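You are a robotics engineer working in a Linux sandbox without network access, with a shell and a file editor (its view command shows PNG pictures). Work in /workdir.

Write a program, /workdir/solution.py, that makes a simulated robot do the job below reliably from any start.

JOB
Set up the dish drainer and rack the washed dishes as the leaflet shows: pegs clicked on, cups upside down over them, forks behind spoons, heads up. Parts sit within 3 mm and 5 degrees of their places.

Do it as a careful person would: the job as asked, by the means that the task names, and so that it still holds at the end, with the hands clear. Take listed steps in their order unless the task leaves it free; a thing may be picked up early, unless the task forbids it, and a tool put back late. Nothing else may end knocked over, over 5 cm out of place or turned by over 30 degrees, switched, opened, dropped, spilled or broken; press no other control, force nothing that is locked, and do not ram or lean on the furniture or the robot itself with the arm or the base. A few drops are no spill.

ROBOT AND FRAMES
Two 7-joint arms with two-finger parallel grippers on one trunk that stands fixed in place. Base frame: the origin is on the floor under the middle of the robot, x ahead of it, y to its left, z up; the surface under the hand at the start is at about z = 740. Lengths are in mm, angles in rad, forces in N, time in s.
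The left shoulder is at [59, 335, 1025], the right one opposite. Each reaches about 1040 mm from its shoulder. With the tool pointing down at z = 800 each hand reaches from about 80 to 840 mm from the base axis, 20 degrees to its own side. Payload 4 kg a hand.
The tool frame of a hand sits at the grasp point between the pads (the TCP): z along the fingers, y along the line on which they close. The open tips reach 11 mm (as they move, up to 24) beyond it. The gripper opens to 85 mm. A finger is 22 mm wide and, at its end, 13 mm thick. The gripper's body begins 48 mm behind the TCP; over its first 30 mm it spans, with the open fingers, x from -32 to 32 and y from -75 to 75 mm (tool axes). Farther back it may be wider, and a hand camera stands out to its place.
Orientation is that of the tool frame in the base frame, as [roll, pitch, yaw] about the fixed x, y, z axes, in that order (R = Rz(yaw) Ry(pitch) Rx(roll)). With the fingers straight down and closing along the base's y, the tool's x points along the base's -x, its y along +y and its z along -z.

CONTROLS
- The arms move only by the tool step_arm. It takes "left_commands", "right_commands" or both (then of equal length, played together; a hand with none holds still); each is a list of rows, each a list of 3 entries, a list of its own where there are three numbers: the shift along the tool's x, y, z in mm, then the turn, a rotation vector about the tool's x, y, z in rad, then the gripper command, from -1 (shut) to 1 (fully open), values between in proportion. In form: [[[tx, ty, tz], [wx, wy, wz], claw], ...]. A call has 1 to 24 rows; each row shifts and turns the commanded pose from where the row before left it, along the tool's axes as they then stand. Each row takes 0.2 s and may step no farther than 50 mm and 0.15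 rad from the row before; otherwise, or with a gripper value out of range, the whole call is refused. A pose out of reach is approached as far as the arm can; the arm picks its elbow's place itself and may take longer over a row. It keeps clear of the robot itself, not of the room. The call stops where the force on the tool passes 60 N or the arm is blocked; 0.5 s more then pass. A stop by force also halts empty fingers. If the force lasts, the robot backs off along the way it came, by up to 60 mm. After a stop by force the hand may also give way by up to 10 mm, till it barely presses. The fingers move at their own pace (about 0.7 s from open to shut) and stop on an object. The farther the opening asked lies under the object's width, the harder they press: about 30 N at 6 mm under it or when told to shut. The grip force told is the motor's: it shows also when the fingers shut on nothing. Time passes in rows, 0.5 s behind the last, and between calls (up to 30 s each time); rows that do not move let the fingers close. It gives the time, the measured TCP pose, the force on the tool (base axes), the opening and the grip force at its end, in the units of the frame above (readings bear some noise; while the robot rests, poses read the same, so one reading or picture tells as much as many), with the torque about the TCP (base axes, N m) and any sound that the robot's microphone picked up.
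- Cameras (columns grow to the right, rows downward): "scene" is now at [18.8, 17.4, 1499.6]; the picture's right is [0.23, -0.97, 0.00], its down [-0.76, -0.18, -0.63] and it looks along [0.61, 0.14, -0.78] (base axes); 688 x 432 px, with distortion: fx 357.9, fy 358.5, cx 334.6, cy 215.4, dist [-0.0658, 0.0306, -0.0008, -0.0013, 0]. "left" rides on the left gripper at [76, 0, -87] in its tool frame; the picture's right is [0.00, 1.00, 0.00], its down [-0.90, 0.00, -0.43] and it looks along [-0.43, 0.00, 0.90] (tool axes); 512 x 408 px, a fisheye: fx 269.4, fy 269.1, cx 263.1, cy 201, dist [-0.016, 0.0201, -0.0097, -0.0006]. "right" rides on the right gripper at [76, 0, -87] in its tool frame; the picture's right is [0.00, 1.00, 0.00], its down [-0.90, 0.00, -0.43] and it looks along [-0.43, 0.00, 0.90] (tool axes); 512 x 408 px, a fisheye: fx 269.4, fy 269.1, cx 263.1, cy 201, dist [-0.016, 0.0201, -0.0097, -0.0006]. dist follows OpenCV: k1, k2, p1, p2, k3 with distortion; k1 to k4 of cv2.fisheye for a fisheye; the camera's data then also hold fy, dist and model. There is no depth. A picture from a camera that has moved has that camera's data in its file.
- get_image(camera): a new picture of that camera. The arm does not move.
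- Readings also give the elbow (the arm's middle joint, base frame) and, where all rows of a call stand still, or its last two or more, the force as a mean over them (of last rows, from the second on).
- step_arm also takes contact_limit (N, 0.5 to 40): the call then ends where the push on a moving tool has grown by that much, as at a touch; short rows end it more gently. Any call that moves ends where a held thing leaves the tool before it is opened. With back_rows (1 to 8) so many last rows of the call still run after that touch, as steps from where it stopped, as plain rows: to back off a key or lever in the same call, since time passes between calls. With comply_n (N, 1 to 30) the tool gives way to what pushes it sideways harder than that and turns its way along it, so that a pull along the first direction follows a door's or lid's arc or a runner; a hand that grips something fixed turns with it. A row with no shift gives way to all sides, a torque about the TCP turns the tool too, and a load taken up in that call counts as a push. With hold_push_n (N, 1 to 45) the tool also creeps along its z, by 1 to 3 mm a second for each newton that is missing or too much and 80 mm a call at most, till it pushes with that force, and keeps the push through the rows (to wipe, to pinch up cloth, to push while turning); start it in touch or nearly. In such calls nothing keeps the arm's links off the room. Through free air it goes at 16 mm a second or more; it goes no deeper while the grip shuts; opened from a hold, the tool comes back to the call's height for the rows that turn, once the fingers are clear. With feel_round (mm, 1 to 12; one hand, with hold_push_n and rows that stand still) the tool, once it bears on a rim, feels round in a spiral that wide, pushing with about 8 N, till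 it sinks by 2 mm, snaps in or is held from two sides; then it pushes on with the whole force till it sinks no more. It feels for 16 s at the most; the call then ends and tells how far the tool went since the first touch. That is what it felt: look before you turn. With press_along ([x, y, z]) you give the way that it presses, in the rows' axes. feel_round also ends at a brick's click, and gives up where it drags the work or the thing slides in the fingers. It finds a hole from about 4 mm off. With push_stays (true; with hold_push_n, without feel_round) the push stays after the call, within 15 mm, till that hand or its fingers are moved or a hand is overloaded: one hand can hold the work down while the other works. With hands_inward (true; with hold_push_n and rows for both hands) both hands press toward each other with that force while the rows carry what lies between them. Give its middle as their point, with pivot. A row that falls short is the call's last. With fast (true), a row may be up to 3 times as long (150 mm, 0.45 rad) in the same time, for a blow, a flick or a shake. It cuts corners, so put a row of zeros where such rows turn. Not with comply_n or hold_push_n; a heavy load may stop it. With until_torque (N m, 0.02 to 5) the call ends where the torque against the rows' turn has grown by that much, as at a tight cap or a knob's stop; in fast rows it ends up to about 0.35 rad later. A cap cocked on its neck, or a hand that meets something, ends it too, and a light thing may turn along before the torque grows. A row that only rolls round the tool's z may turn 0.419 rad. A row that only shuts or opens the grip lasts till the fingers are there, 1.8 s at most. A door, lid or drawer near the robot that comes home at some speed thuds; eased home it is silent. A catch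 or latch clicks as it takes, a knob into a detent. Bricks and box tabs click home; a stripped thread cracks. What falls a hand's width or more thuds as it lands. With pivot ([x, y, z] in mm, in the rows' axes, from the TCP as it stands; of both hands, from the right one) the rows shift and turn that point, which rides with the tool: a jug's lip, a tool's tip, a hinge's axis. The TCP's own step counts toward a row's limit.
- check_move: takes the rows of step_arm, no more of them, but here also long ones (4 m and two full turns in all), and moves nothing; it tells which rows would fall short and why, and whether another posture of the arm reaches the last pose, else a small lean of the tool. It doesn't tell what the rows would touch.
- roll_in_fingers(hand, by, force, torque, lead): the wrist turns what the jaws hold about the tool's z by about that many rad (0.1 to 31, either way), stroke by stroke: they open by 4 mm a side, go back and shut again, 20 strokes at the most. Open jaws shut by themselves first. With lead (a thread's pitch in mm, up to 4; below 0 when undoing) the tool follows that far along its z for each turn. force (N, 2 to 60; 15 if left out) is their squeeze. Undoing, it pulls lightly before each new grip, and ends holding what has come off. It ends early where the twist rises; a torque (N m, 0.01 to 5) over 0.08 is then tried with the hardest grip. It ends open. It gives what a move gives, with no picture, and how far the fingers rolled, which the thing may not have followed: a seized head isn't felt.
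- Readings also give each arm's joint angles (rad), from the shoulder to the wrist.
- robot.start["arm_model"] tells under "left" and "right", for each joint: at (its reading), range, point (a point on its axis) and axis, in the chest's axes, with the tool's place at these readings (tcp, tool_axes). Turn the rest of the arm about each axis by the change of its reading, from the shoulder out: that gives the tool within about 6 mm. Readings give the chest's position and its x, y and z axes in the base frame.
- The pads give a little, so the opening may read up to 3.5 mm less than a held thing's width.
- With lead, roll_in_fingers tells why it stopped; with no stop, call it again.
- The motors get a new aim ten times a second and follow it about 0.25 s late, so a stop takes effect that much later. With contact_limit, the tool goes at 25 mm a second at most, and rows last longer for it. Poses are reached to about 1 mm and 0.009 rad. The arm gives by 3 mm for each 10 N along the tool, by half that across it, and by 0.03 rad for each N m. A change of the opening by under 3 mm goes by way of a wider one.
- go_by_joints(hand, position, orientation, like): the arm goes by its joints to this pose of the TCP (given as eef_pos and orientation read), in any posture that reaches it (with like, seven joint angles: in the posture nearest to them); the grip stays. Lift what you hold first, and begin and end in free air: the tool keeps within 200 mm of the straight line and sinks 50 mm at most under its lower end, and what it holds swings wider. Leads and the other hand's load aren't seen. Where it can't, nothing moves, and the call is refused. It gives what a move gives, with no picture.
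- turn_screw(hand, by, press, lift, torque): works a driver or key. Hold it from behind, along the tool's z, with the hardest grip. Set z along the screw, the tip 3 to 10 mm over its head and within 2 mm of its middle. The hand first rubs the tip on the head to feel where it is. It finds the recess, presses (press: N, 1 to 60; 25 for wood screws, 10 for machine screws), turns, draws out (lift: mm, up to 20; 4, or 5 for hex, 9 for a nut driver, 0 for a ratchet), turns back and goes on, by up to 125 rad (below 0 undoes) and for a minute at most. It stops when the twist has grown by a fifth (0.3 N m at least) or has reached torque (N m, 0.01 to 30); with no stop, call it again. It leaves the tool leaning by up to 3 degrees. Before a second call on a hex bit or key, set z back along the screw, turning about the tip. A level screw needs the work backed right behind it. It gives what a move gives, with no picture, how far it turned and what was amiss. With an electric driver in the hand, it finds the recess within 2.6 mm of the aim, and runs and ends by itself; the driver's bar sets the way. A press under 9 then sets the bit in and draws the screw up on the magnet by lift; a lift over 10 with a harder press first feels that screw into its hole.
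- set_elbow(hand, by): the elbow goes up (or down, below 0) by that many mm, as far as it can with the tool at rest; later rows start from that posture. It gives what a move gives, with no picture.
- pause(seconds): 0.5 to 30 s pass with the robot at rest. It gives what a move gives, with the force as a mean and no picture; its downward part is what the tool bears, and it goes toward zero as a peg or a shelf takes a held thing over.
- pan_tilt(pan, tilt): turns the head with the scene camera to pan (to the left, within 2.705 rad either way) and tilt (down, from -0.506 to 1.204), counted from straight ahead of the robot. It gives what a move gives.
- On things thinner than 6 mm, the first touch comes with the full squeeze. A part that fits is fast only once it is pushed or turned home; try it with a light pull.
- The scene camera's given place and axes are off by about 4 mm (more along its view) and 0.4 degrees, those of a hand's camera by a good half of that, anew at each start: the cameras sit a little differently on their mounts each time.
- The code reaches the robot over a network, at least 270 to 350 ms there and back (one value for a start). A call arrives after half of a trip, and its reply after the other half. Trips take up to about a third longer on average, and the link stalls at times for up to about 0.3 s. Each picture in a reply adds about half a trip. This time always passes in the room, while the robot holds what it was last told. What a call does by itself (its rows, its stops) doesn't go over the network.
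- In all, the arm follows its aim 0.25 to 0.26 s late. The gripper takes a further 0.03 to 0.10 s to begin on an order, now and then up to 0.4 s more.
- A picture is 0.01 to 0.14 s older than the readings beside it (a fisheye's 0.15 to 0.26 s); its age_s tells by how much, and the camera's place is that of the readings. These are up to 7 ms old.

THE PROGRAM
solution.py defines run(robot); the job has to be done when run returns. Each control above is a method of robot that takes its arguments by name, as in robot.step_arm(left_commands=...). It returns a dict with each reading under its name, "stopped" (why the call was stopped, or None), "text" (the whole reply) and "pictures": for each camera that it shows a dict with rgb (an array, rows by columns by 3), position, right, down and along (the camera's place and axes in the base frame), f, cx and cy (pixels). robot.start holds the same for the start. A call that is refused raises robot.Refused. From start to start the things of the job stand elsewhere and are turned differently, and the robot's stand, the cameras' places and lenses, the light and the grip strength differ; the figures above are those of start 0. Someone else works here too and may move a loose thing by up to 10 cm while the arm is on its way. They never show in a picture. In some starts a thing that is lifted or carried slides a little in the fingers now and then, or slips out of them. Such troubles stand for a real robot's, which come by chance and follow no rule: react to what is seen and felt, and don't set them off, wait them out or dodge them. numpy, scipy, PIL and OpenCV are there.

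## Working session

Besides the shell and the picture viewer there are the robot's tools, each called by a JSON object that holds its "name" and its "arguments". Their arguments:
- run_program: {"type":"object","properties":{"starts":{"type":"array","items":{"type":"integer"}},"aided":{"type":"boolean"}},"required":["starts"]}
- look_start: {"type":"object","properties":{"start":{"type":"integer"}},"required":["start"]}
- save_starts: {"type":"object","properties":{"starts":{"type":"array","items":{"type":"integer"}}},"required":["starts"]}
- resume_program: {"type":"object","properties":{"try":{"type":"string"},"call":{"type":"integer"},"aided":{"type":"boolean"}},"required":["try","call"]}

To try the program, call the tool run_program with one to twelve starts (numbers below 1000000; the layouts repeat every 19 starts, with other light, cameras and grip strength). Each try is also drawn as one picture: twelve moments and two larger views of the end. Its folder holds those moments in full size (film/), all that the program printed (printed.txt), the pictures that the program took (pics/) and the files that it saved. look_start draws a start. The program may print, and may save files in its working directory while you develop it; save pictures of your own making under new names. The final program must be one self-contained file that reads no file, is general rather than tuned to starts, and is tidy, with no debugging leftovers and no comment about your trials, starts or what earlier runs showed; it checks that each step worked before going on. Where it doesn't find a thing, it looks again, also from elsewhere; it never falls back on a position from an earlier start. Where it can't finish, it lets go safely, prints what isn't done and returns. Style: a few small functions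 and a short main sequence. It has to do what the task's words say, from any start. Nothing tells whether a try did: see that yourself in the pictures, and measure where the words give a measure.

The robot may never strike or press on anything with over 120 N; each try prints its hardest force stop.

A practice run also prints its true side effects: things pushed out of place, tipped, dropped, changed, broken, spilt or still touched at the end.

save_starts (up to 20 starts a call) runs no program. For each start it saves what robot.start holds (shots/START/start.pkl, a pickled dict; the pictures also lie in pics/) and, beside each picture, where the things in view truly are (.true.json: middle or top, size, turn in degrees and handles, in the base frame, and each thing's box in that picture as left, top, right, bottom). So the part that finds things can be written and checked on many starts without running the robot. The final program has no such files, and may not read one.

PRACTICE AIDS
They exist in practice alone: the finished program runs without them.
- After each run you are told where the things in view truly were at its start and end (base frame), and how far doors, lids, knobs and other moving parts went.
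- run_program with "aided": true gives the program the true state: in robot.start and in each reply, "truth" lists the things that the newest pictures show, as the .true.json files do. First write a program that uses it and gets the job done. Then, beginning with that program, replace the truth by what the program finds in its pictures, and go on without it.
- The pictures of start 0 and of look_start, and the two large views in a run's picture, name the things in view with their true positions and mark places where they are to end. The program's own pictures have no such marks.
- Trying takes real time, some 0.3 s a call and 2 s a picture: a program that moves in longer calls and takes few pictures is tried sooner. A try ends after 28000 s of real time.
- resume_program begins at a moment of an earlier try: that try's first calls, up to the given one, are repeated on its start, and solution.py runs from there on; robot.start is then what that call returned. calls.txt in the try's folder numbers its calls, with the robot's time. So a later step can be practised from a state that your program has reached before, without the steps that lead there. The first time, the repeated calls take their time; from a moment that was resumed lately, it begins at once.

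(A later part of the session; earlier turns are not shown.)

{"name": "run_program", "arguments": {"starts": [0,2,3,8,10,17]}}

```text
start 0: the program ran to its end; ended at 20 s after 5 calls; force stops 0; side effects: none; picture: runs/006_start0/film.png
truly, at the start (base frame, mm): dish drainer middle [737.0, 195.0, 752.0], turned -90.0 degrees; plate rack middle [544.0, 286.0, 778.0], turned -75.0 degrees; small plate middle [543.0, 449.0, 752.0], turned -88.0 degrees; small plate middle [561.0, 647.0, 752.0], turned 21.0 degrees; small plate middle [722.0, 445.0, 752.0], turned -90.0 degrees; small plate middle [850.0, 643.0, 752.0], turned 45.0 degrees; juice cup middle [714.0, -70.0, 776.0], turned -116.0 degrees; juice cup middle [684.0, -173.0, 776.0], turned -93.0 degrees; juice cup middle [672.0, -304.0, 776.0], turned -102.0 degrees; juice cup middle [772.0, -247.0, 776.0], turned -79.0 degrees; cutlery holder middle [830.0, -114.0, 779.0], turned 60.0 degrees; fork middle [557.0, -58.0, 758.0], turned 85.0 degrees; fork middle [547.0, -183.0, 758.0], turned 85.0 degrees; fork middle [543.0, -225.0, 758.0], turned 85.0 degrees; spoon middle [554.0, -100.0, 758.0], turned 85.0 degrees; spoon middle [550.0, -141.0, 758.0], turned 85.0 degrees
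truly, at the end (base frame, mm): dish drainer middle [737.0, 195.0, 752.0], turned -90.0 degrees; plate rack middle [544.0, 286.0, 778.0], turned -75.0 degrees; small plate middle [543.0, 449.0, 752.0], turned -88.0 degrees; small plate middle [561.0, 647.0, 752.0], turned 21.0 degrees; small plate middle [722.0, 445.0, 752.0], turned -90.0 degrees; small plate middle [850.0, 643.0, 752.0], turned 45.0 degrees; juice cup middle [714.0, -70.0, 776.0], turned -116.0 degrees; juice cup middle [684.0, -173.0, 776.0], turned -93.0 degrees; juice cup middle [672.0, -304.0, 776.0], turned -102.0 degrees; juice cup middle [772.0, -247.0, 776.0], turned -79.0 degrees; cutlery holder middle [830.0, -114.0, 779.0], turned 60.0 degrees; fork middle [557.0, -58.0, 758.0], turned 85.0 degrees; fork middle [547.0, -183.0, 758.0], turned 85.0 degrees; fork middle [543.0, -225.0, 758.0], turned 85.0 degrees; spoon middle [554.0, -100.0, 758.0], turned 85.0 degrees; spoon middle [550.0, -141.0, 758.0], turned 85.0 degrees
left [ 0.892  0.25   2.251  1.862 -0.195  1.445  0.614] [ 0.97  0.19  2.2   1.84 -0.16  1.42  0.47] 0.7709310128994337 (np.float64(0.2449489742783359), np.float64(0.16691619499545185)) (np.float64(22.88299343243271), np.float64(0.13282853688721308))
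right [ 0.899  0.255  2.26   1.866 -0.197  1.44   0.62 ] [ 0.97  0.19  2.2   1.84 -0.16  1.42  0.47] 0.8247310128994337 (np.float64(0.5744562646537905), np.float64(0.3371400386277022)) (np.float64(22.929034511953635), np.float64(0.17010448990107452))
18.9 dict_keys([])

start 2: the program ran to its end; ended at 22 s after 5 calls; force stops 0; side effects: none; picture: runs/006_start2/film.png
truly, at the start (base frame, mm): dish drainer middle [536.0, 111.0, 752.0], turned -95.0 degrees; plate rack middle [336.0, 222.0, 778.0], turned -97.0 degrees; small plate middle [386.0, 446.0, 752.0], turned 175.0 degrees; small plate middle [427.0, 624.0, 752.0], turned 71.0 degrees; small plate middle [589.0, 395.0, 752.0], turned -34.0 degrees; small plate middle [714.0, 592.0, 752.0], turned -120.0 degrees; juice cup middle [499.0, -127.0, 776.0], turned -90.0 degrees; juice cup middle [492.0, -225.0, 776.0], turned -86.0 degrees; juice cup middle [491.0, -326.0, 776.0], turned -96.0 degrees; juice cup middle [598.0, -302.0, 776.0], turned -86.0 degrees; cutlery holder middle [632.0, -132.0, 779.0], turned 7.0 degrees; fork middle [362.0, -125.0, 758.0], turned 82.0 degrees; fork middle [344.0, -250.0, 758.0], turned 82.0 degrees; fork middle [338.0, -291.0, 758.0], turned 82.0 degrees; spoon middle [356.0, -167.0, 758.0], turned 82.0 degrees; spoon middle [350.0, -208.0, 758.0], turned 82.0 degrees
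truly, at the end (base frame, mm): dish drainer middle [536.0, 111.0, 752.0], turned -95.0 degrees; plate rack middle [336.0, 222.0, 778.0], turned -97.0 degrees; small plate middle [386.0, 446.0, 752.0], turned 175.0 degrees; small plate middle [427.0, 624.0, 752.0], turned 71.0 degrees; small plate middle [589.0, 395.0, 752.0], turned -34.0 degrees; small plate middle [714.0, 592.0, 752.0], turned -120.0 degrees; juice cup middle [499.0, -127.0, 776.0], turned -90.0 degrees; juice cup middle [492.0, -225.0, 776.0], turned -86.0 degrees; juice cup middle [491.0, -326.0, 776.0], turned -96.0 degrees; juice cup middle [598.0, -302.0, 776.0], turned -86.0 degrees; cutlery holder middle [632.0, -132.0, 779.0], turned 7.0 degrees; fork middle [362.0, -125.0, 758.0], turned 82.0 degrees; fork middle [344.0, -250.0, 758.0], turned 82.0 degrees; fork middle [338.0, -291.0, 758.0], turned 82.0 degrees; spoon middle [356.0, -167.0, 758.0], turned 82.0 degrees; spoon middle [350.0, -208.0, 758.0], turned 82.0 degrees
left [ 0.902  0.257  2.262  1.866 -0.195  1.44   0.62 ] [ 0.97  0.19  2.19  1.84 -0.16  1.42  0.48] 0.7910664890675865 (np.float64(0.6708203932498579), np.float64(0.30550116552345735)) (np.float64(22.955858563016523), np.float64(0.11802708408877496))
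right [ 0.911  0.246  2.26   1.862 -0.188  1.442  0.609] [ 0.97  0.19  2.2   1.84 -0.16  1.42  0.47] 0.9282299427475349 (np.float64(0.4123105625618944), np.float64(0.34230999699530384)) (np.float64(22.46296374625291), np.float64(0.057787319876118695))
21.0 dict_keys([])

start 3: the program ran to its end; ended at 21 s after 5 calls; force stops 0; side effects: none; picture: runs/006_start3/film.png
truly, at the start (base frame, mm): dish drainer middle [592.0, 142.0, 752.0], turned -90.0 degrees; plate rack middle [420.0, 224.0, 778.0], turned -90.0 degrees; small plate middle [445.0, 392.0, 752.0], turned -88.0 degrees; small plate middle [458.0, 577.0, 752.0], turned -50.0 degrees; small plate middle [622.0, 395.0, 752.0], turned -90.0 degrees; small plate middle [736.0, 587.0, 752.0], turned -146.0 degrees; juice cup middle [614.0, -134.0, 776.0], turned -92.0 degrees; juice cup middle [584.0, -218.0, 776.0], turned -86.0 degrees; juice cup middle [583.0, -318.0, 776.0], turned -105.0 degrees; juice cup middle [676.0, -308.0, 776.0], turned -59.0 degrees; cutlery holder middle [789.0, -168.0, 779.0], turned 49.0 degrees; fork middle [465.0, -142.0, 758.0], turned 81.0 degrees; fork middle [444.0, -266.0, 758.0], turned 81.0 degrees; fork middle [437.0, -308.0, 758.0], turned 81.0 degrees; spoon middle [458.0, -184.0, 758.0], turned 81.0 degrees; spoon middle [451.0, -225.0, 758.0], turned 81.0 degrees
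truly, at the end (base frame, mm): dish drainer middle [592.0, 142.0, 752.0], turned -90.0 degrees; plate rack middle [420.0, 224.0, 778.0], turned -90.0 degrees; small plate middle [445.0, 392.0, 752.0], turned -88.0 degrees; small plate middle [458.0, 577.0, 752.0], turned -50.0 degrees; small plate middle [622.0, 395.0, 752.0], turned -90.0 degrees; small plate middle [736.0, 587.0, 752.0], turned -146.0 degrees; juice cup middle [614.0, -134.0, 776.0], turned -92.0 degrees; juice cup middle [584.0, -218.0, 776.0], turned -86.0 degrees; juice cup middle [583.0, -318.0, 776.0], turned -105.0 degrees; juice cup middle [676.0, -308.0, 776.0], turned -59.0 degrees; cutlery holder middle [789.0, -168.0, 779.0], turned 49.0 degrees; fork middle [465.0, -142.0, 758.0], turned 81.0 degrees; fork middle [444.0, -266.0, 758.0], turned 81.0 degrees; fork middle [437.0, -308.0, 758.0], turned 81.0 degrees; spoon middle [458.0, -184.0, 758.0], turned 81.0 degrees; spoon middle [451.0, -225.0, 758.0], turned 81.0 degrees
left [ 0.915  0.248  2.264  1.862 -0.188  1.44   0.606] [ 0.97  0.19  2.2   1.84 -0.16  1.42  0.48] 0.8028282890872992 (np.float64(0.6999999999999986), np.float64(0.20710418239738812)) (np.float64(22.410119220892465), np.float64(0.13773117597411796))
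right [ 0.902  0.246  2.255  1.862 -0.188  1.442  0.609] [ 0.97  0.19  2.2   1.84 -0.16  1.42  0.48] 0.9250551522040471 (np.float64(0.17320508075681143), np.float64(0.2753792955954745)) (np.float64(23.02578696020697), np.float64(0.1303807523953787))
20.4 dict_keys([])

start 8: the program ran to its end; ended at 21 s after 5 calls; force stops 0; side effects: none; picture: runs/006_start8/film.png
truly, at the start (base frame, mm): dish drainer middle [734.0, 60.0, 752.0], turned -90.0 degrees; plate rack middle [525.0, 179.0, 778.0], turned -69.0 degrees; small plate middle [545.0, 350.0, 752.0], turned -99.0 degrees; small plate middle [532.0, 521.0, 752.0], turned -85.0 degrees; small plate middle [751.0, 341.0, 752.0], turned -3.0 degrees; small plate middle [753.0, 565.0, 752.0], turned -27.0 degrees; juice cup middle [767.0, -194.0, 776.0], turned -84.0 degrees; juice cup middle [698.0, -276.0, 776.0], turned -82.0 degrees; juice cup middle [686.0, -381.0, 776.0], turned -77.0 degrees; juice cup middle [775.0, -325.0, 776.0], turned -90.0 degrees; cutlery holder middle [922.0, -281.0, 779.0], turned -99.0 degrees; fork middle [555.0, -193.0, 758.0], turned 87.0 degrees; fork middle [548.0, -319.0, 758.0], turned 87.0 degrees; fork middle [545.0, -361.0, 758.0], turned 87.0 degrees; spoon middle [552.0, -235.0, 758.0], turned 87.0 degrees; spoon middle [550.0, -277.0, 758.0], turned 87.0 degrees
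truly, at the end (base frame, mm): dish drainer middle [734.0, 60.0, 752.0], turned -90.0 degrees; plate rack middle [525.0, 179.0, 778.0], turned -69.0 degrees; small plate middle [545.0, 350.0, 752.0], turned -99.0 degrees; small plate middle [532.0, 521.0, 752.0], turned -85.0 degrees; small plate middle [751.0, 341.0, 752.0], turned -3.0 degrees; small plate middle [753.0, 565.0, 752.0], turned -27.0 degrees; juice cup middle [767.0, -194.0, 776.0], turned -84.0 degrees; juice cup middle [698.0, -276.0, 776.0], turned -82.0 degrees; juice cup middle [686.0, -381.0, 776.0], turned -77.0 degrees; juice cup middle [775.0, -325.0, 776.0], turned -90.0 degrees; cutlery holder middle [922.0, -281.0, 779.0], turned -99.0 degrees; fork middle [555.0, -193.0, 758.0], turned 87.0 degrees; fork middle [548.0, -319.0, 758.0], turned 87.0 degrees; fork middle [545.0, -361.0, 758.0], turned 87.0 degrees; spoon middle [552.0, -235.0, 758.0], turned 87.0 degrees; spoon middle [550.0, -277.0, 758.0], turned 87.0 degrees
left [ 0.911  0.25   2.264  1.864 -0.19   1.44   0.611] [ 0.97  0.19  2.2   1.84 -0.16  1.42  0.48] 0.7758921612413795 (np.float64(0.37416573867739683), np.float64(0.22088261369488854)) (np.float64(22.59195067949052), np.float64(0.09804755262343662))
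right [ 0.897  0.255  2.26   1.864 -0.197  1.443  0.621] [ 0.97  0.19  2.2   1.84 -0.16  1.42  0.47] 0.9381558596002854 (np.float64(0.6164414002969338), np.float64(0.2150237972143077)) (np.float64(22.607454228446112), np.float64(0.09238614785593723))
20.7 dict_keys([])

start 10: the program ran to its end; ended at 21 s after 5 calls; force stops 0; side effects: none; picture: runs/006_start10/film.png
truly, at the start (base frame, mm): dish drainer middle [654.0, 9.0, 752.0], turned -91.0 degrees; plate rack middle [449.0, 114.0, 778.0], turned -89.0 degrees; small plate middle [543.0, 353.0, 752.0], turned 9.0 degrees; small plate middle [555.0, 510.0, 752.0], turned -3.0 degrees; small plate middle [782.0, 310.0, 752.0], turned 151.0 degrees; small plate middle [730.0, 517.0, 752.0], turned -91.0 degrees; juice cup middle [685.0, -218.0, 776.0], turned -100.0 degrees; juice cup middle [641.0, -316.0, 776.0], turned -107.0 degrees; juice cup middle [633.0, -428.0, 776.0], turned -84.0 degrees; juice cup middle [726.0, -413.0, 776.0], turned -75.0 degrees; cutlery holder middle [929.0, -369.0, 779.0], turned 94.0 degrees; fork middle [511.0, -251.0, 758.0], turned 85.0 degrees; fork middle [501.0, -376.0, 758.0], turned 85.0 degrees; fork middle [498.0, -418.0, 758.0], turned 85.0 degrees; spoon middle [508.0, -292.0, 758.0], turned 85.0 degrees; spoon middle [505.0, -334.0, 758.0], turned 85.0 degrees
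truly, at the end (base frame, mm): dish drainer middle [654.0, 9.0, 752.0], turned -91.0 degrees; plate rack middle [449.0, 114.0, 778.0], turned -89.0 degrees; small plate middle [543.0, 353.0, 752.0], turned 9.0 degrees; small plate middle [555.0, 510.0, 752.0], turned -3.0 degrees; small plate middle [782.0, 310.0, 752.0], turned 151.0 degrees; small plate middle [730.0, 517.0, 752.0], turned -91.0 degrees; juice cup middle [685.0, -218.0, 776.0], turned -100.0 degrees; juice cup middle [641.0, -316.0, 776.0], turned -107.0 degrees; juice cup middle [633.0, -428.0, 776.0], turned -84.0 degrees; juice cup middle [726.0, -413.0, 776.0], turned -75.0 degrees; cutlery holder middle [929.0, -369.0, 779.0], turned 94.0 degrees; fork middle [511.0, -251.0, 758.0], turned 85.0 degrees; fork middle [501.0, -376.0, 758.0], turned 85.0 degrees; fork middle [498.0, -418.0, 758.0], turned 85.0 degrees; spoon middle [508.0, -292.0, 758.0], turned 85.0 degrees; spoon middle [505.0, -334.0, 758.0], turned 85.0 degrees
left [ 0.909  0.25   2.264  1.864 -0.192  1.44   0.611] [ 0.97  0.19  2.2   1.84 -0.16  1.42  0.48] 0.6907881686528539 (np.float64(0.33166247903546586), np.float64(0.1669161949954595)) (np.float64(22.819947792961695), np.float64(0.07793533202309494))
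right [ 0.925  0.244  2.276  1.864 -0.188  1.438  0.604] [ 0.97  0.19  2.2   1.84 -0.16  1.42  0.48] 0.6443829780348155 (np.float64(0.4242640687119994), np.float64(0.11915303730949181)) (np.float64(22.79698082064519), np.float64(0.10120159892516008))
20.1 dict_keys([])

start 17: the program ran to its end; ended at 22 s after 5 calls; force stops 0; side effects: none; picture: runs/006_start17/film.png
truly, at the start (base frame, mm): dish drainer middle [546.0, 85.0, 752.0], turned -87.0 degrees; plate rack middle [310.0, 180.0, 778.0], turned -98.0 degrees; small plate middle [331.0, 376.0, 752.0], turned 56.0 degrees; small plate middle [326.0, 588.0, 752.0], turned -63.0 degrees; small plate middle [576.0, 350.0, 752.0], turned 105.0 degrees; small plate middle [597.0, 563.0, 752.0], turned -55.0 degrees; juice cup middle [503.0, -172.0, 776.0], turned -122.0 degrees; juice cup middle [494.0, -263.0, 776.0], turned -92.0 degrees; juice cup middle [496.0, -350.0, 776.0], turned -88.0 degrees; juice cup middle [639.0, -330.0, 776.0], turned -73.0 degrees; cutlery holder middle [454.0, -464.0, 779.0], turned -98.0 degrees; fork middle [368.0, -151.0, 758.0], turned 87.0 degrees; fork middle [361.0, -277.0, 758.0], turned 87.0 degrees; fork middle [358.0, -319.0, 758.0], turned 87.0 degrees; spoon middle [366.0, -193.0, 758.0], turned 87.0 degrees; spoon middle [363.0, -235.0, 758.0], turned 87.0 degrees
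truly, at the end (base frame, mm): dish drainer middle [546.0, 85.0, 752.0], turned -87.0 degrees; plate rack middle [310.0, 180.0, 778.0], turned -98.0 degrees; small plate middle [331.0, 376.0, 752.0], turned 56.0 degrees; small plate middle [326.0, 588.0, 752.0], turned -63.0 degrees; small plate middle [576.0, 350.0, 752.0], turned 105.0 degrees; small plate middle [597.0, 563.0, 752.0], turned -55.0 degrees; juice cup middle [503.0, -172.0, 776.0], turned -122.0 degrees; juice cup middle [494.0, -263.0, 776.0], turned -92.0 degrees; juice cup middle [496.0, -350.0, 776.0], turned -88.0 degrees; juice cup middle [639.0, -330.0, 776.0], turned -73.0 degrees; cutlery holder middle [454.0, -464.0, 779.0], turned -98.0 degrees; fork middle [368.0, -151.0, 758.0], turned 87.0 degrees; fork middle [361.0, -277.0, 758.0], turned 87.0 degrees; fork middle [358.0, -319.0, 758.0], turned 87.0 degrees; spoon middle [366.0, -193.0, 758.0], turned 87.0 degrees; spoon middle [363.0, -235.0, 758.0], turned 87.0 degrees
left [ 0.904  0.253  2.26   1.864 -0.194  1.442  0.611] [ 0.97  0.19  2.2   1.84 -0.16  1.42  0.47] 0.7597779511156233 (np.float64(0.3162277660167849), np.float64(0.12942285175366808)) (np.float64(22.28862918261429), np.float64(0.07170478194267257))
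right [ 0.908  0.248  2.26   1.864 -0.192  1.442  0.609] [ 0.97  0.19  2.2   1.84 -0.16  1.42  0.48] 0.9473353055445659 (np.float64(0.48989794855668917), np.float64(0.1438619450210287)) (np.float64(22.330510559694822), np.float64(0.03455998221760688))
21.2 dict_keys([])
```

```bash
cd /workdir && ls -la . src dev runs
```

```text
.:
total 84
drwxr-xr-x  9 agent agent  4096 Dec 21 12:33 .
drwxr-xr-x 22 root  root   4096 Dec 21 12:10 ..
drwxr-xr-x  2 agent agent  4096 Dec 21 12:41 dev
drwxr-xr-x  2 agent agent  4096 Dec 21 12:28 out
drwxr-xr-x  2 agent agent  4096 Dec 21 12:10 pics
drwxr-xr-x 12 agent agent  4096 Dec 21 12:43 runs
drwxr-xr-x 21 agent agent  4096 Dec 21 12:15 shots
-rw-r--r--  1 agent agent 41734 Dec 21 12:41 solution.py
drwxr-xr-x  2 agent agent  4096 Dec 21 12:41 src
drwxr-xr-x  3 agent agent  4096 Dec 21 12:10 start0

dev:
total 96
drwxr-xr-x 2 agent agent  4096 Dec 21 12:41 .
drwxr-xr-x 9 agent agent  4096 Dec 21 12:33 ..
-rw-r--r-- 1 agent agent 27644 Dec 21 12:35 _main.py
-rw-r--r-- 1 agent agent  2587 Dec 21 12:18 base.py
-rw-r--r-- 1 agent agent  1874 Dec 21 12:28 cal.py
-rw-r--r-- 1 agent agent  1927 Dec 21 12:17 cam.py
-rw-r--r-- 1 agent agent  1430 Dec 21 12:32 col.py
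-rw-r--r-- 1 agent agent  1830 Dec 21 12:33 col2.py
-rw-r--r-- 1 agent agent  2277 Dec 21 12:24 e1.py
-rw-r--r-- 1 agent agent   732 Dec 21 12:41 e2.py
-rw-r--r-- 1 agent agent  2048 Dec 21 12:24 kin.py
-rw-r--r-- 1 agent agent  1229 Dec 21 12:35 lib.py
-rw-r--r-- 1 agent agent  1550 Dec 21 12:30 m2.py
-rw-r--r-- 1 agent agent   532 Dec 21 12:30 m3.py
-rw-r--r-- 1 agent agent   820 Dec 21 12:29 meas.py
-rw-r--r-- 1 agent agent  1078 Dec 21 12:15 mos.py
-rw-r--r-- 1 agent agent  1070 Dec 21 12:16 mos2.py
-rw-r--r-- 1 agent agent   647 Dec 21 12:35 t1.py

runs:
total 48
drwxr-xr-x 12 agent agent 4096 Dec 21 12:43 .
drwxr-xr-x  9 agent agent 4096 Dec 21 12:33 ..
drwxr-xr-x  3 agent agent 4096 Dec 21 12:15 002_start1
drwxr-xr-x  4 agent agent 4096 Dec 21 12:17 003_start7
drwxr-xr-x  4 agent agent 4096 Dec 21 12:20 004_start7
drwxr-xr-x  4 agent agent 4096 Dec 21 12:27 005_start7
drwxr-xr-x  4 agent agent 4096 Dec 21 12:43 006_start0
drwxr-xr-x  4 agent agent 4096 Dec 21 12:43 006_start10
drwxr-xr-x  4 agent agent 4096 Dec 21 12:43 006_start17
drwxr-xr-x  4 agent agent 4096 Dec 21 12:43 006_start2
drwxr-xr-x  4 agent agent 4096 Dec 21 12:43 006_start3
drwxr-xr-x  4 agent agent 4096 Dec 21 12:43 006_start8

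src:
total 56
drwxr-xr-x 2 agent agent  4096 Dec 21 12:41 .
drwxr-xr-x 9 agent agent  4096 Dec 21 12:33 ..
-rw-r--r-- 1 agent agent  6196 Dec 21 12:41 a_geometry.py
-rw-r--r-- 1 agent agent  6608 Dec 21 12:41 b_models.py
-rw-r--r-- 1 agent agent 15168 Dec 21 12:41 c_vision.py
-rw-r--r-- 1 agent agent  7062 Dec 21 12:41 d_arm.py
-rw-r--r-- 1 agent agent  5968 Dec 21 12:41 e_plan.py
```

```bash
cd /workdir && cat src/a_geometry.py src/b_models.py
```

```text
"""Sets up the dish drainer and racks the dishes in the order of the leaflet.

Every thing is a small geometric model. The head camera finds the models on the table, the
hand cameras fit them exactly (on the table, in the fingers and in their places), and a planner
picks grasps that are in reach and clear of the other things. Lengths are in mm, angles in degrees
(joints in rad), poses are 4 x 4 matrices in the base frame.
"""
import functools
import itertools
from dataclasses import dataclass, field

import cv2
import numpy as np
from scipy.optimize import least_squares
from scipy.spatial import ConvexHull
from scipy.spatial.transform import Rotation

TABLE = 740.0
inv = np.linalg.inv
norm = np.linalg.norm


class Trouble(Exception):
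    """A step did not go as planned."""


# ---------------------------------------------------------------- poses

def shift(x=0.0, y=0.0, z=0.0):
    pose = np.eye(4)
    pose[:3, 3] = x, y, z
    return pose


def twist(vector):
    """The pose of a shift (first three entries) and a rotation vector in degrees (last three)."""
    pose = shift(*vector[:3])
    pose[:3, :3] = cv2.Rodrigues(np.radians(np.array(vector[3:], float)))[0]
    return pose


def untwist(pose):
    return np.r_[pose[:3, 3], Rotation.from_matrix(pose[:3, :3]).as_rotvec(degrees=True)]


def turn(x=0.0, y=0.0, z=0.0):
    return twist([0, 0, 0, x, y, z])


def moved(pose, points):
    return np.asarray(points, float) @ pose[:3, :3].T + pose[:3, 3]


def gap(first, second):
    """Distance and angle between two poses."""
    vector = untwist(inv(first) @ second)
    return norm(vector[:3]), norm(vector[3:])


def between(first, second, share):
    return first @ twist(share * untwist(inv(first) @ second))


def heading(pose):
    return np.degrees(np.arctan2(-pose[0, 1], pose[1, 1]))


def ramp(values, low, high):
    return np.clip((values - low) / (high - low), 0, 1)


# ---------------------------------------------------------------- shapes

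def box(xs, ys, zs):
    return np.array(list(itertools.product(xs, ys, zs)), float)


def ring(radius, z, x=0.0, y=0.0, count=24):
    angles = np.linspace(0, 2 * np.pi, count, endpoint=False)
    return np.c_[x + radius * np.cos(angles), y + radius * np.sin(angles), np.full(count, z)]


def cone(r0, z0, r1, z1, x=0.0, y=0.0):
    count = 8 if max(r0, r1) < 6 else 20
    return np.r_[ring(r0, z0, x, y, count), ring(r1, z1, x, y, count)]


def loop(points):
    return list(zip(points, np.roll(points, -1, axis=0)))


def rectangle(xs, ys, z):
    return loop([(xs[0], ys[0], z), (xs[1], ys[0], z), (xs[1], ys[1], z), (xs[0], ys[1], z)])


def box_edges(xs, ys, zs):
    uprights = [((x, y, zs[0]), (x, y, zs[1])) for x in xs for y in ys]
    return rectangle(xs, ys, zs[0]) + rectangle(xs, ys, zs[1]) + uprights


class Shape:
    """Convex solids, with the straight edges and the round flanks that a camera sees of them."""

    def __init__(self, solids, lines=(), flanks=()):
        self.solids = [np.asarray(solid, float) for solid in solids]
        self.hulls = [ConvexHull(solid) for solid in self.solids]
        self.planes = [np.unique(hull.equations.round(5), axis=0) for hull in self.hulls]
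        self.lines = np.array(lines, float).reshape(-1, 2, 3)
        self.flanks = flanks
        self.corners = np.concatenate(self.solids)
        self.low, self.high = self.corners.min(0), self.corners.max(0)
        self.middle = (self.low + self.high) / 2
        self.radius = norm(self.corners - self.middle, axis=1).max()

    def skin(self):
        """Points all over the surface."""
        points = []
        for hull in self.hulls:
            spacing = np.clip(hull.area ** 0.5 / 12, 5, 18)
            for a, b, c in hull.points[hull.simplices]:
                steps = int(max(norm(b - a), norm(c - a), norm(c - b)) / spacing) + 1
                i, j = np.triu_indices(steps + 1)
                points.append(a + np.outer(i, b - a) / steps + np.outer(steps - j, c - a) / steps)
        points = np.concatenate(points)
        return points[np.unique((points / 4).round(), axis=0, return_index=True)[1]]

    def distance(self, points, limit=60.0):
        """The least distance of the points from the solids (negative inside), at most limit."""
        points = points[((points > self.low - limit) & (points < self.high + limit)).all(1)]
        if len(points) == 0:
            return limit
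        return min(limit, *((points @ p[:, :3].T + p[:, 3]).max(1).min() for p in self.planes))

    def hides(self, points, eye, margin):
        """Which of the points lie behind a solid, grown by margin, as seen from the eye."""
        hidden = np.zeros(len(points), bool)
        for planes in self.planes:
            height = points @ planes[:, :3].T + planes[:, 3] - margin
            rate = (eye - points) @ planes[:, :3].T + 1e-9
            enter = np.where(rate < 0, -height / rate, 0).max(1).clip(0)
            leave = np.where(rate > 0, -height / rate, 1).min(1).clip(None, 1)
            hidden |= enter < leave
        return hidden

    def edges(self, eye, spacing):
        """Points on the edges that show from the eye, and the edges' directions there."""
        lines = list(self.lines)
        for r0, z0, r1, z1, x, y in self.flanks:
            slope = (r1 - r0) / (z1 - z0)
            cosine = (r0 + slope * (eye[2] - z0)) / max(np.hypot(eye[0] - x, eye[1] - y), 1e-6)
            for side in (-1, 1) if abs(cosine) < 1 else ():
                angle = np.arctan2(eye[1] - y, eye[0] - x) + side * np.arccos(cosine)
                out = np.array([np.cos(angle), np.sin(angle), 0])
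                lines.append([(x, y, z0) + r0 * out, (x, y, z1) + r1 * out])
        lines = np.array(lines)
        spans = lines[:, 1] - lines[:, 0]
        lengths = norm(spans, axis=1)
        marks = np.arange(spacing / 2, lengths.sum(), spacing)
        index = np.searchsorted(lengths.cumsum(), marks)
        directions = spans[index] / lengths[index, None]
        points = lines[index, 1] - directions * (lengths.cumsum()[index] - marks)[:, None]
        shown = ~self.hides(points, eye, -0.4)
        return points[shown], directions[shown]


# ---------------------------------------------------------------- the things
# The drainer's frame has its origin on the table under its middle, x to the back and y to the left.

FLOOR = 8.0
STUDS = [(-65.4, y) for y in (120, 40, -40, -120)]
STUD_TOP = 17.0
RACK_PLACE = shift(48.6, 74.2, FLOOR)
HOLDER_PLACE = shift(48.6, -86.2, FLOOR)
DOWELS = [(x, y) for x in (-32, 32) for y in (-64, -32, 0, 32, 64)]
CELLS = [(x, y) for x in (13.75, -13.75) for y in (34.3, 0, -34.3)]


def walls(xs, ys, top, thick=3):
    return ([box((x - thick * (x == xs[1]), x + thick * (x == xs[0])), ys, (0, top)) for x in xs]
            + [box(xs, (y - thick * (y == ys[1]), y + thick * (y == ys[0])), (0, top)) for y in ys])


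def drainer_shape():
    rim = [((x, -153, 19), (x, 153, 19)) for x in (-110, 110)]
    rim += [((-98, y, 19), (98, y, 19)) for y in (-165, 165)]
    studs = [line for x, y in STUDS for line in loop(ring(4, STUD_TOP, x, y))]
    solids = [box((-110, 110), (-165, 165), (0, FLOOR))] + walls((-110, 110), (-165, 165), 19)
    solids += walls((15.3, 82), (-144, -28.4), 24) + walls((7.4, 89.9), (-2, 150.2), 13)
    solids += [cone(4, FLOOR, 4, STUD_TOP, x, y) for x, y in STUDS]
    return Shape(solids, rim + studs + rectangle((15.3, 82), (-144, -28.4), 24))


def leaflet_shape():
    outline = loop([(0, -210, 4), (0, 210, 4), (153, 210, 264), (153, -210, 264)])
    return Shape([np.r_[box((0, 170), (-210, 210), (0,)), box((153, 170), (-210, 210), (264,))]], outline)


def rack_shape():
    bars = [((x - 6, x + 6), (-72, 72), (0, 12)) for x in (-32, 32)]
    bars += [((-26, 26), (y - 6, y + 6), (0, 12)) for y in (-66, 66)]
    dowels = [(2.5, 12, 2.5, 76, x, y) for x, y in DOWELS]
    lines = rectangle((-38, 38), (-72, 72), 12) + rectangle((-26, 26), (-60, 60), 12)
    return Shape([box(*bar) for bar in bars] + [cone(*dowel) for dowel in dowels], lines, dowels)


def holder_shape():
    outside = (-29, 29), (-53, 53), (0, 78)
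    mouths = [line for x, y in CELLS for line in rectangle((x - 12.3, x + 12.3), (y - 15.7, y + 15.7), 78)]
    return Shape([box(*outside)], box_edges(*outside) + mouths)


def round_shape(profile, rims):
    """A turned shape from its profile of (radius, height); rims are the circles that show as edges."""
    flanks = [(*low, *high, 0, 0) for low, high in zip(profile, profile[1:])]
    lines = [line for rim in rims for line in loop(ring(*rim, count=60))]
    return Shape([cone(*flank) for flank in flanks], lines, flanks)


def cutlery_shape(head, outline):
    """The handle's end is the origin; z runs up to the head and y across the width."""
    handle = (-4, 4), (-5.7, 5.7), (0, 93)
    neck = [((0, y, 95), (0, y, 113)) for y in (-3, 3)]
    slab = np.r_[[(x, y, z) for x in (-1.5, 1.5) for _, y, z in head]]
    solids = [box(*handle), box((-1.5, 1.5), (-3, 3), (93, 114)), slab]
    return Shape(solids, box_edges(*handle) + neck + outline)


def fork_shape():
    sides = [[(0, s * 3, 113.5), (0, s * 10.5, 120.5), (0, s * 10.5, 128), (0, s * 9.3, 155)] for s in (-1, 1)]
    outline = [line for side in sides for line in zip(side, side[1:])]
    outline += [((0, y + s * 1.4, 129), (0, y + s * 0.7, 155)) for y in (-2.9, 2.9) for s in (-1, 1)]
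    return cutlery_shape(sides[0] + sides[1], outline)


def spoon_shape():
    bowl = [(0, 13 * y, 134.5 + 20.5 * z) for y, z, _ in ring(1, 0)]
    return cutlery_shape(bowl, loop(bowl))


def plate_shape():
    inner, outer = ring(49, 12, count=16), ring(66, 21.5, count=16)
    brim = [np.r_[band, band + (0, 0, 2.5)] for band in np.stack([inner, outer, np.roll(inner, 1, 0), np.roll(outer, 1, 0)], 1)]
    return Shape([cone(40, 0, 49, 14)] + brim, loop(ring(65, 22.5, count=60)))


@dataclass(eq=False)
class Kind:
    """A sort of thing. Stances are the ways it stands ready, mishaps the ways it may lie after a fall;
    each is a pose over the table with the range of headings to look for."""
    name: str
    count: int
    colour: str
    shape: Shape
    stances: list
    mishaps: list = field(default_factory=list)


UPRIGHT = np.eye(4)
ROUND, HALF_TURN, FULL_TURN = (0, 1), (-90, 90), (-180, 180)
FLAT = shift(-77.5, 0, 4) @ turn(y=90)
ON_REST = shift(z=14) @ FLAT
DRAINER = Kind('drainer', 1, 'grey', drainer_shape(), [(UPRIGHT, (-48, 49))])
LEAFLET = Kind('leaflet', 1, 'pale', leaflet_shape(), [])
PLATE = Kind('plate', 4, 'white', plate_shape(), [(UPRIGHT, ROUND)])
CUP = Kind('cup', 4, 'blue', round_shape([(22, 0), (28.6, 72)], [(21.5, 0), (28.8, 71.5)]),
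           [(UPRIGHT, ROUND), (shift(z=72) @ turn(x=180), ROUND)], [(shift(-36, 0, 22) @ turn(y=84.8), FULL_TURN)])
HOLDER = Kind('cutlery holder', 1, 'pale', holder_shape(), [(UPRIGHT, HALF_TURN)])
FORK = Kind('fork', 3, 'pale', fork_shape(), [(ON_REST, (-45, 46))], [(FLAT, FULL_TURN)])
SPOON = Kind('spoon', 3, 'pale', spoon_shape(), FORK.stances, FORK.mishaps)
PEG = Kind('peg', 4, 'pale', round_shape([(11, 0), (11, 7), (8, 12), (6.3, 52), (4.5, 55)], [(11, 0), (4.5, 55)]),
           [(UPRIGHT, ROUND)], [(shift(-27, 0, 11.5) @ turn(y=96), FULL_TURN)])
RACK = Kind('plate rack', 1, 'beech', rack_shape(), [(UPRIGHT, HALF_TURN)])


@dataclass(eq=False)
class Thing:
    kind: Kind
    pose: np.ndarray
    placed: bool = False

    @property
    def middle(self):
        return moved(self.pose, self.kind.shape.middle)


def finger_tip(opening):
    """How far the finger tips reach beyond the TCP."""
    return np.sqrt(57.15 ** 2 - (opening / 2 - 5.5) ** 2) - 33.0


@functools.lru_cache(maxsize=None)
def hand_shape(opening):
    """The gripper with its camera and wrist in the tool frame, for an opening in whole mm."""
    tip, half = finger_tip(opening), opening / 2
    knuckle = np.interp(opening, [0, 40, 85], [55, 60, 61]), np.interp(opening, [0, 40, 85], [-63, -73, -87])
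    solids = [np.r_[box((-20, 20), (-13, 13), (-48,)), box((-32, 32), (-41, 41), (-78, -95))],
              cone(38, -150, 38, -95), cone(42, -310, 42, -150), box((-57, -35), (-18, 18), (-120, -81)),
              box((35, 98), (-18, 18), (-117, -89)), box((30, 83), (-48, 48), (-173, -147))]
    for side in (-1, 1):
        def plate(width, *corners):
            return [(x, side * y, z) for x in (-width, width) for y, z in corners]
        solids += [plate(11, (half, tip), (half + 7, tip), (half + 12, tip - 6), (half + 12, tip - 38),
                         (half, tip - 38)),
                   plate(17, (half + 2, tip - 38), (half + 14, tip - 38), (half + 29, tip - 46), (half + 31, tip - 54),
                         (knuckle[0] + 7, knuckle[1]), (knuckle[0], knuckle[1] - 7), (8, -80))]
    return Shape(solids)
```

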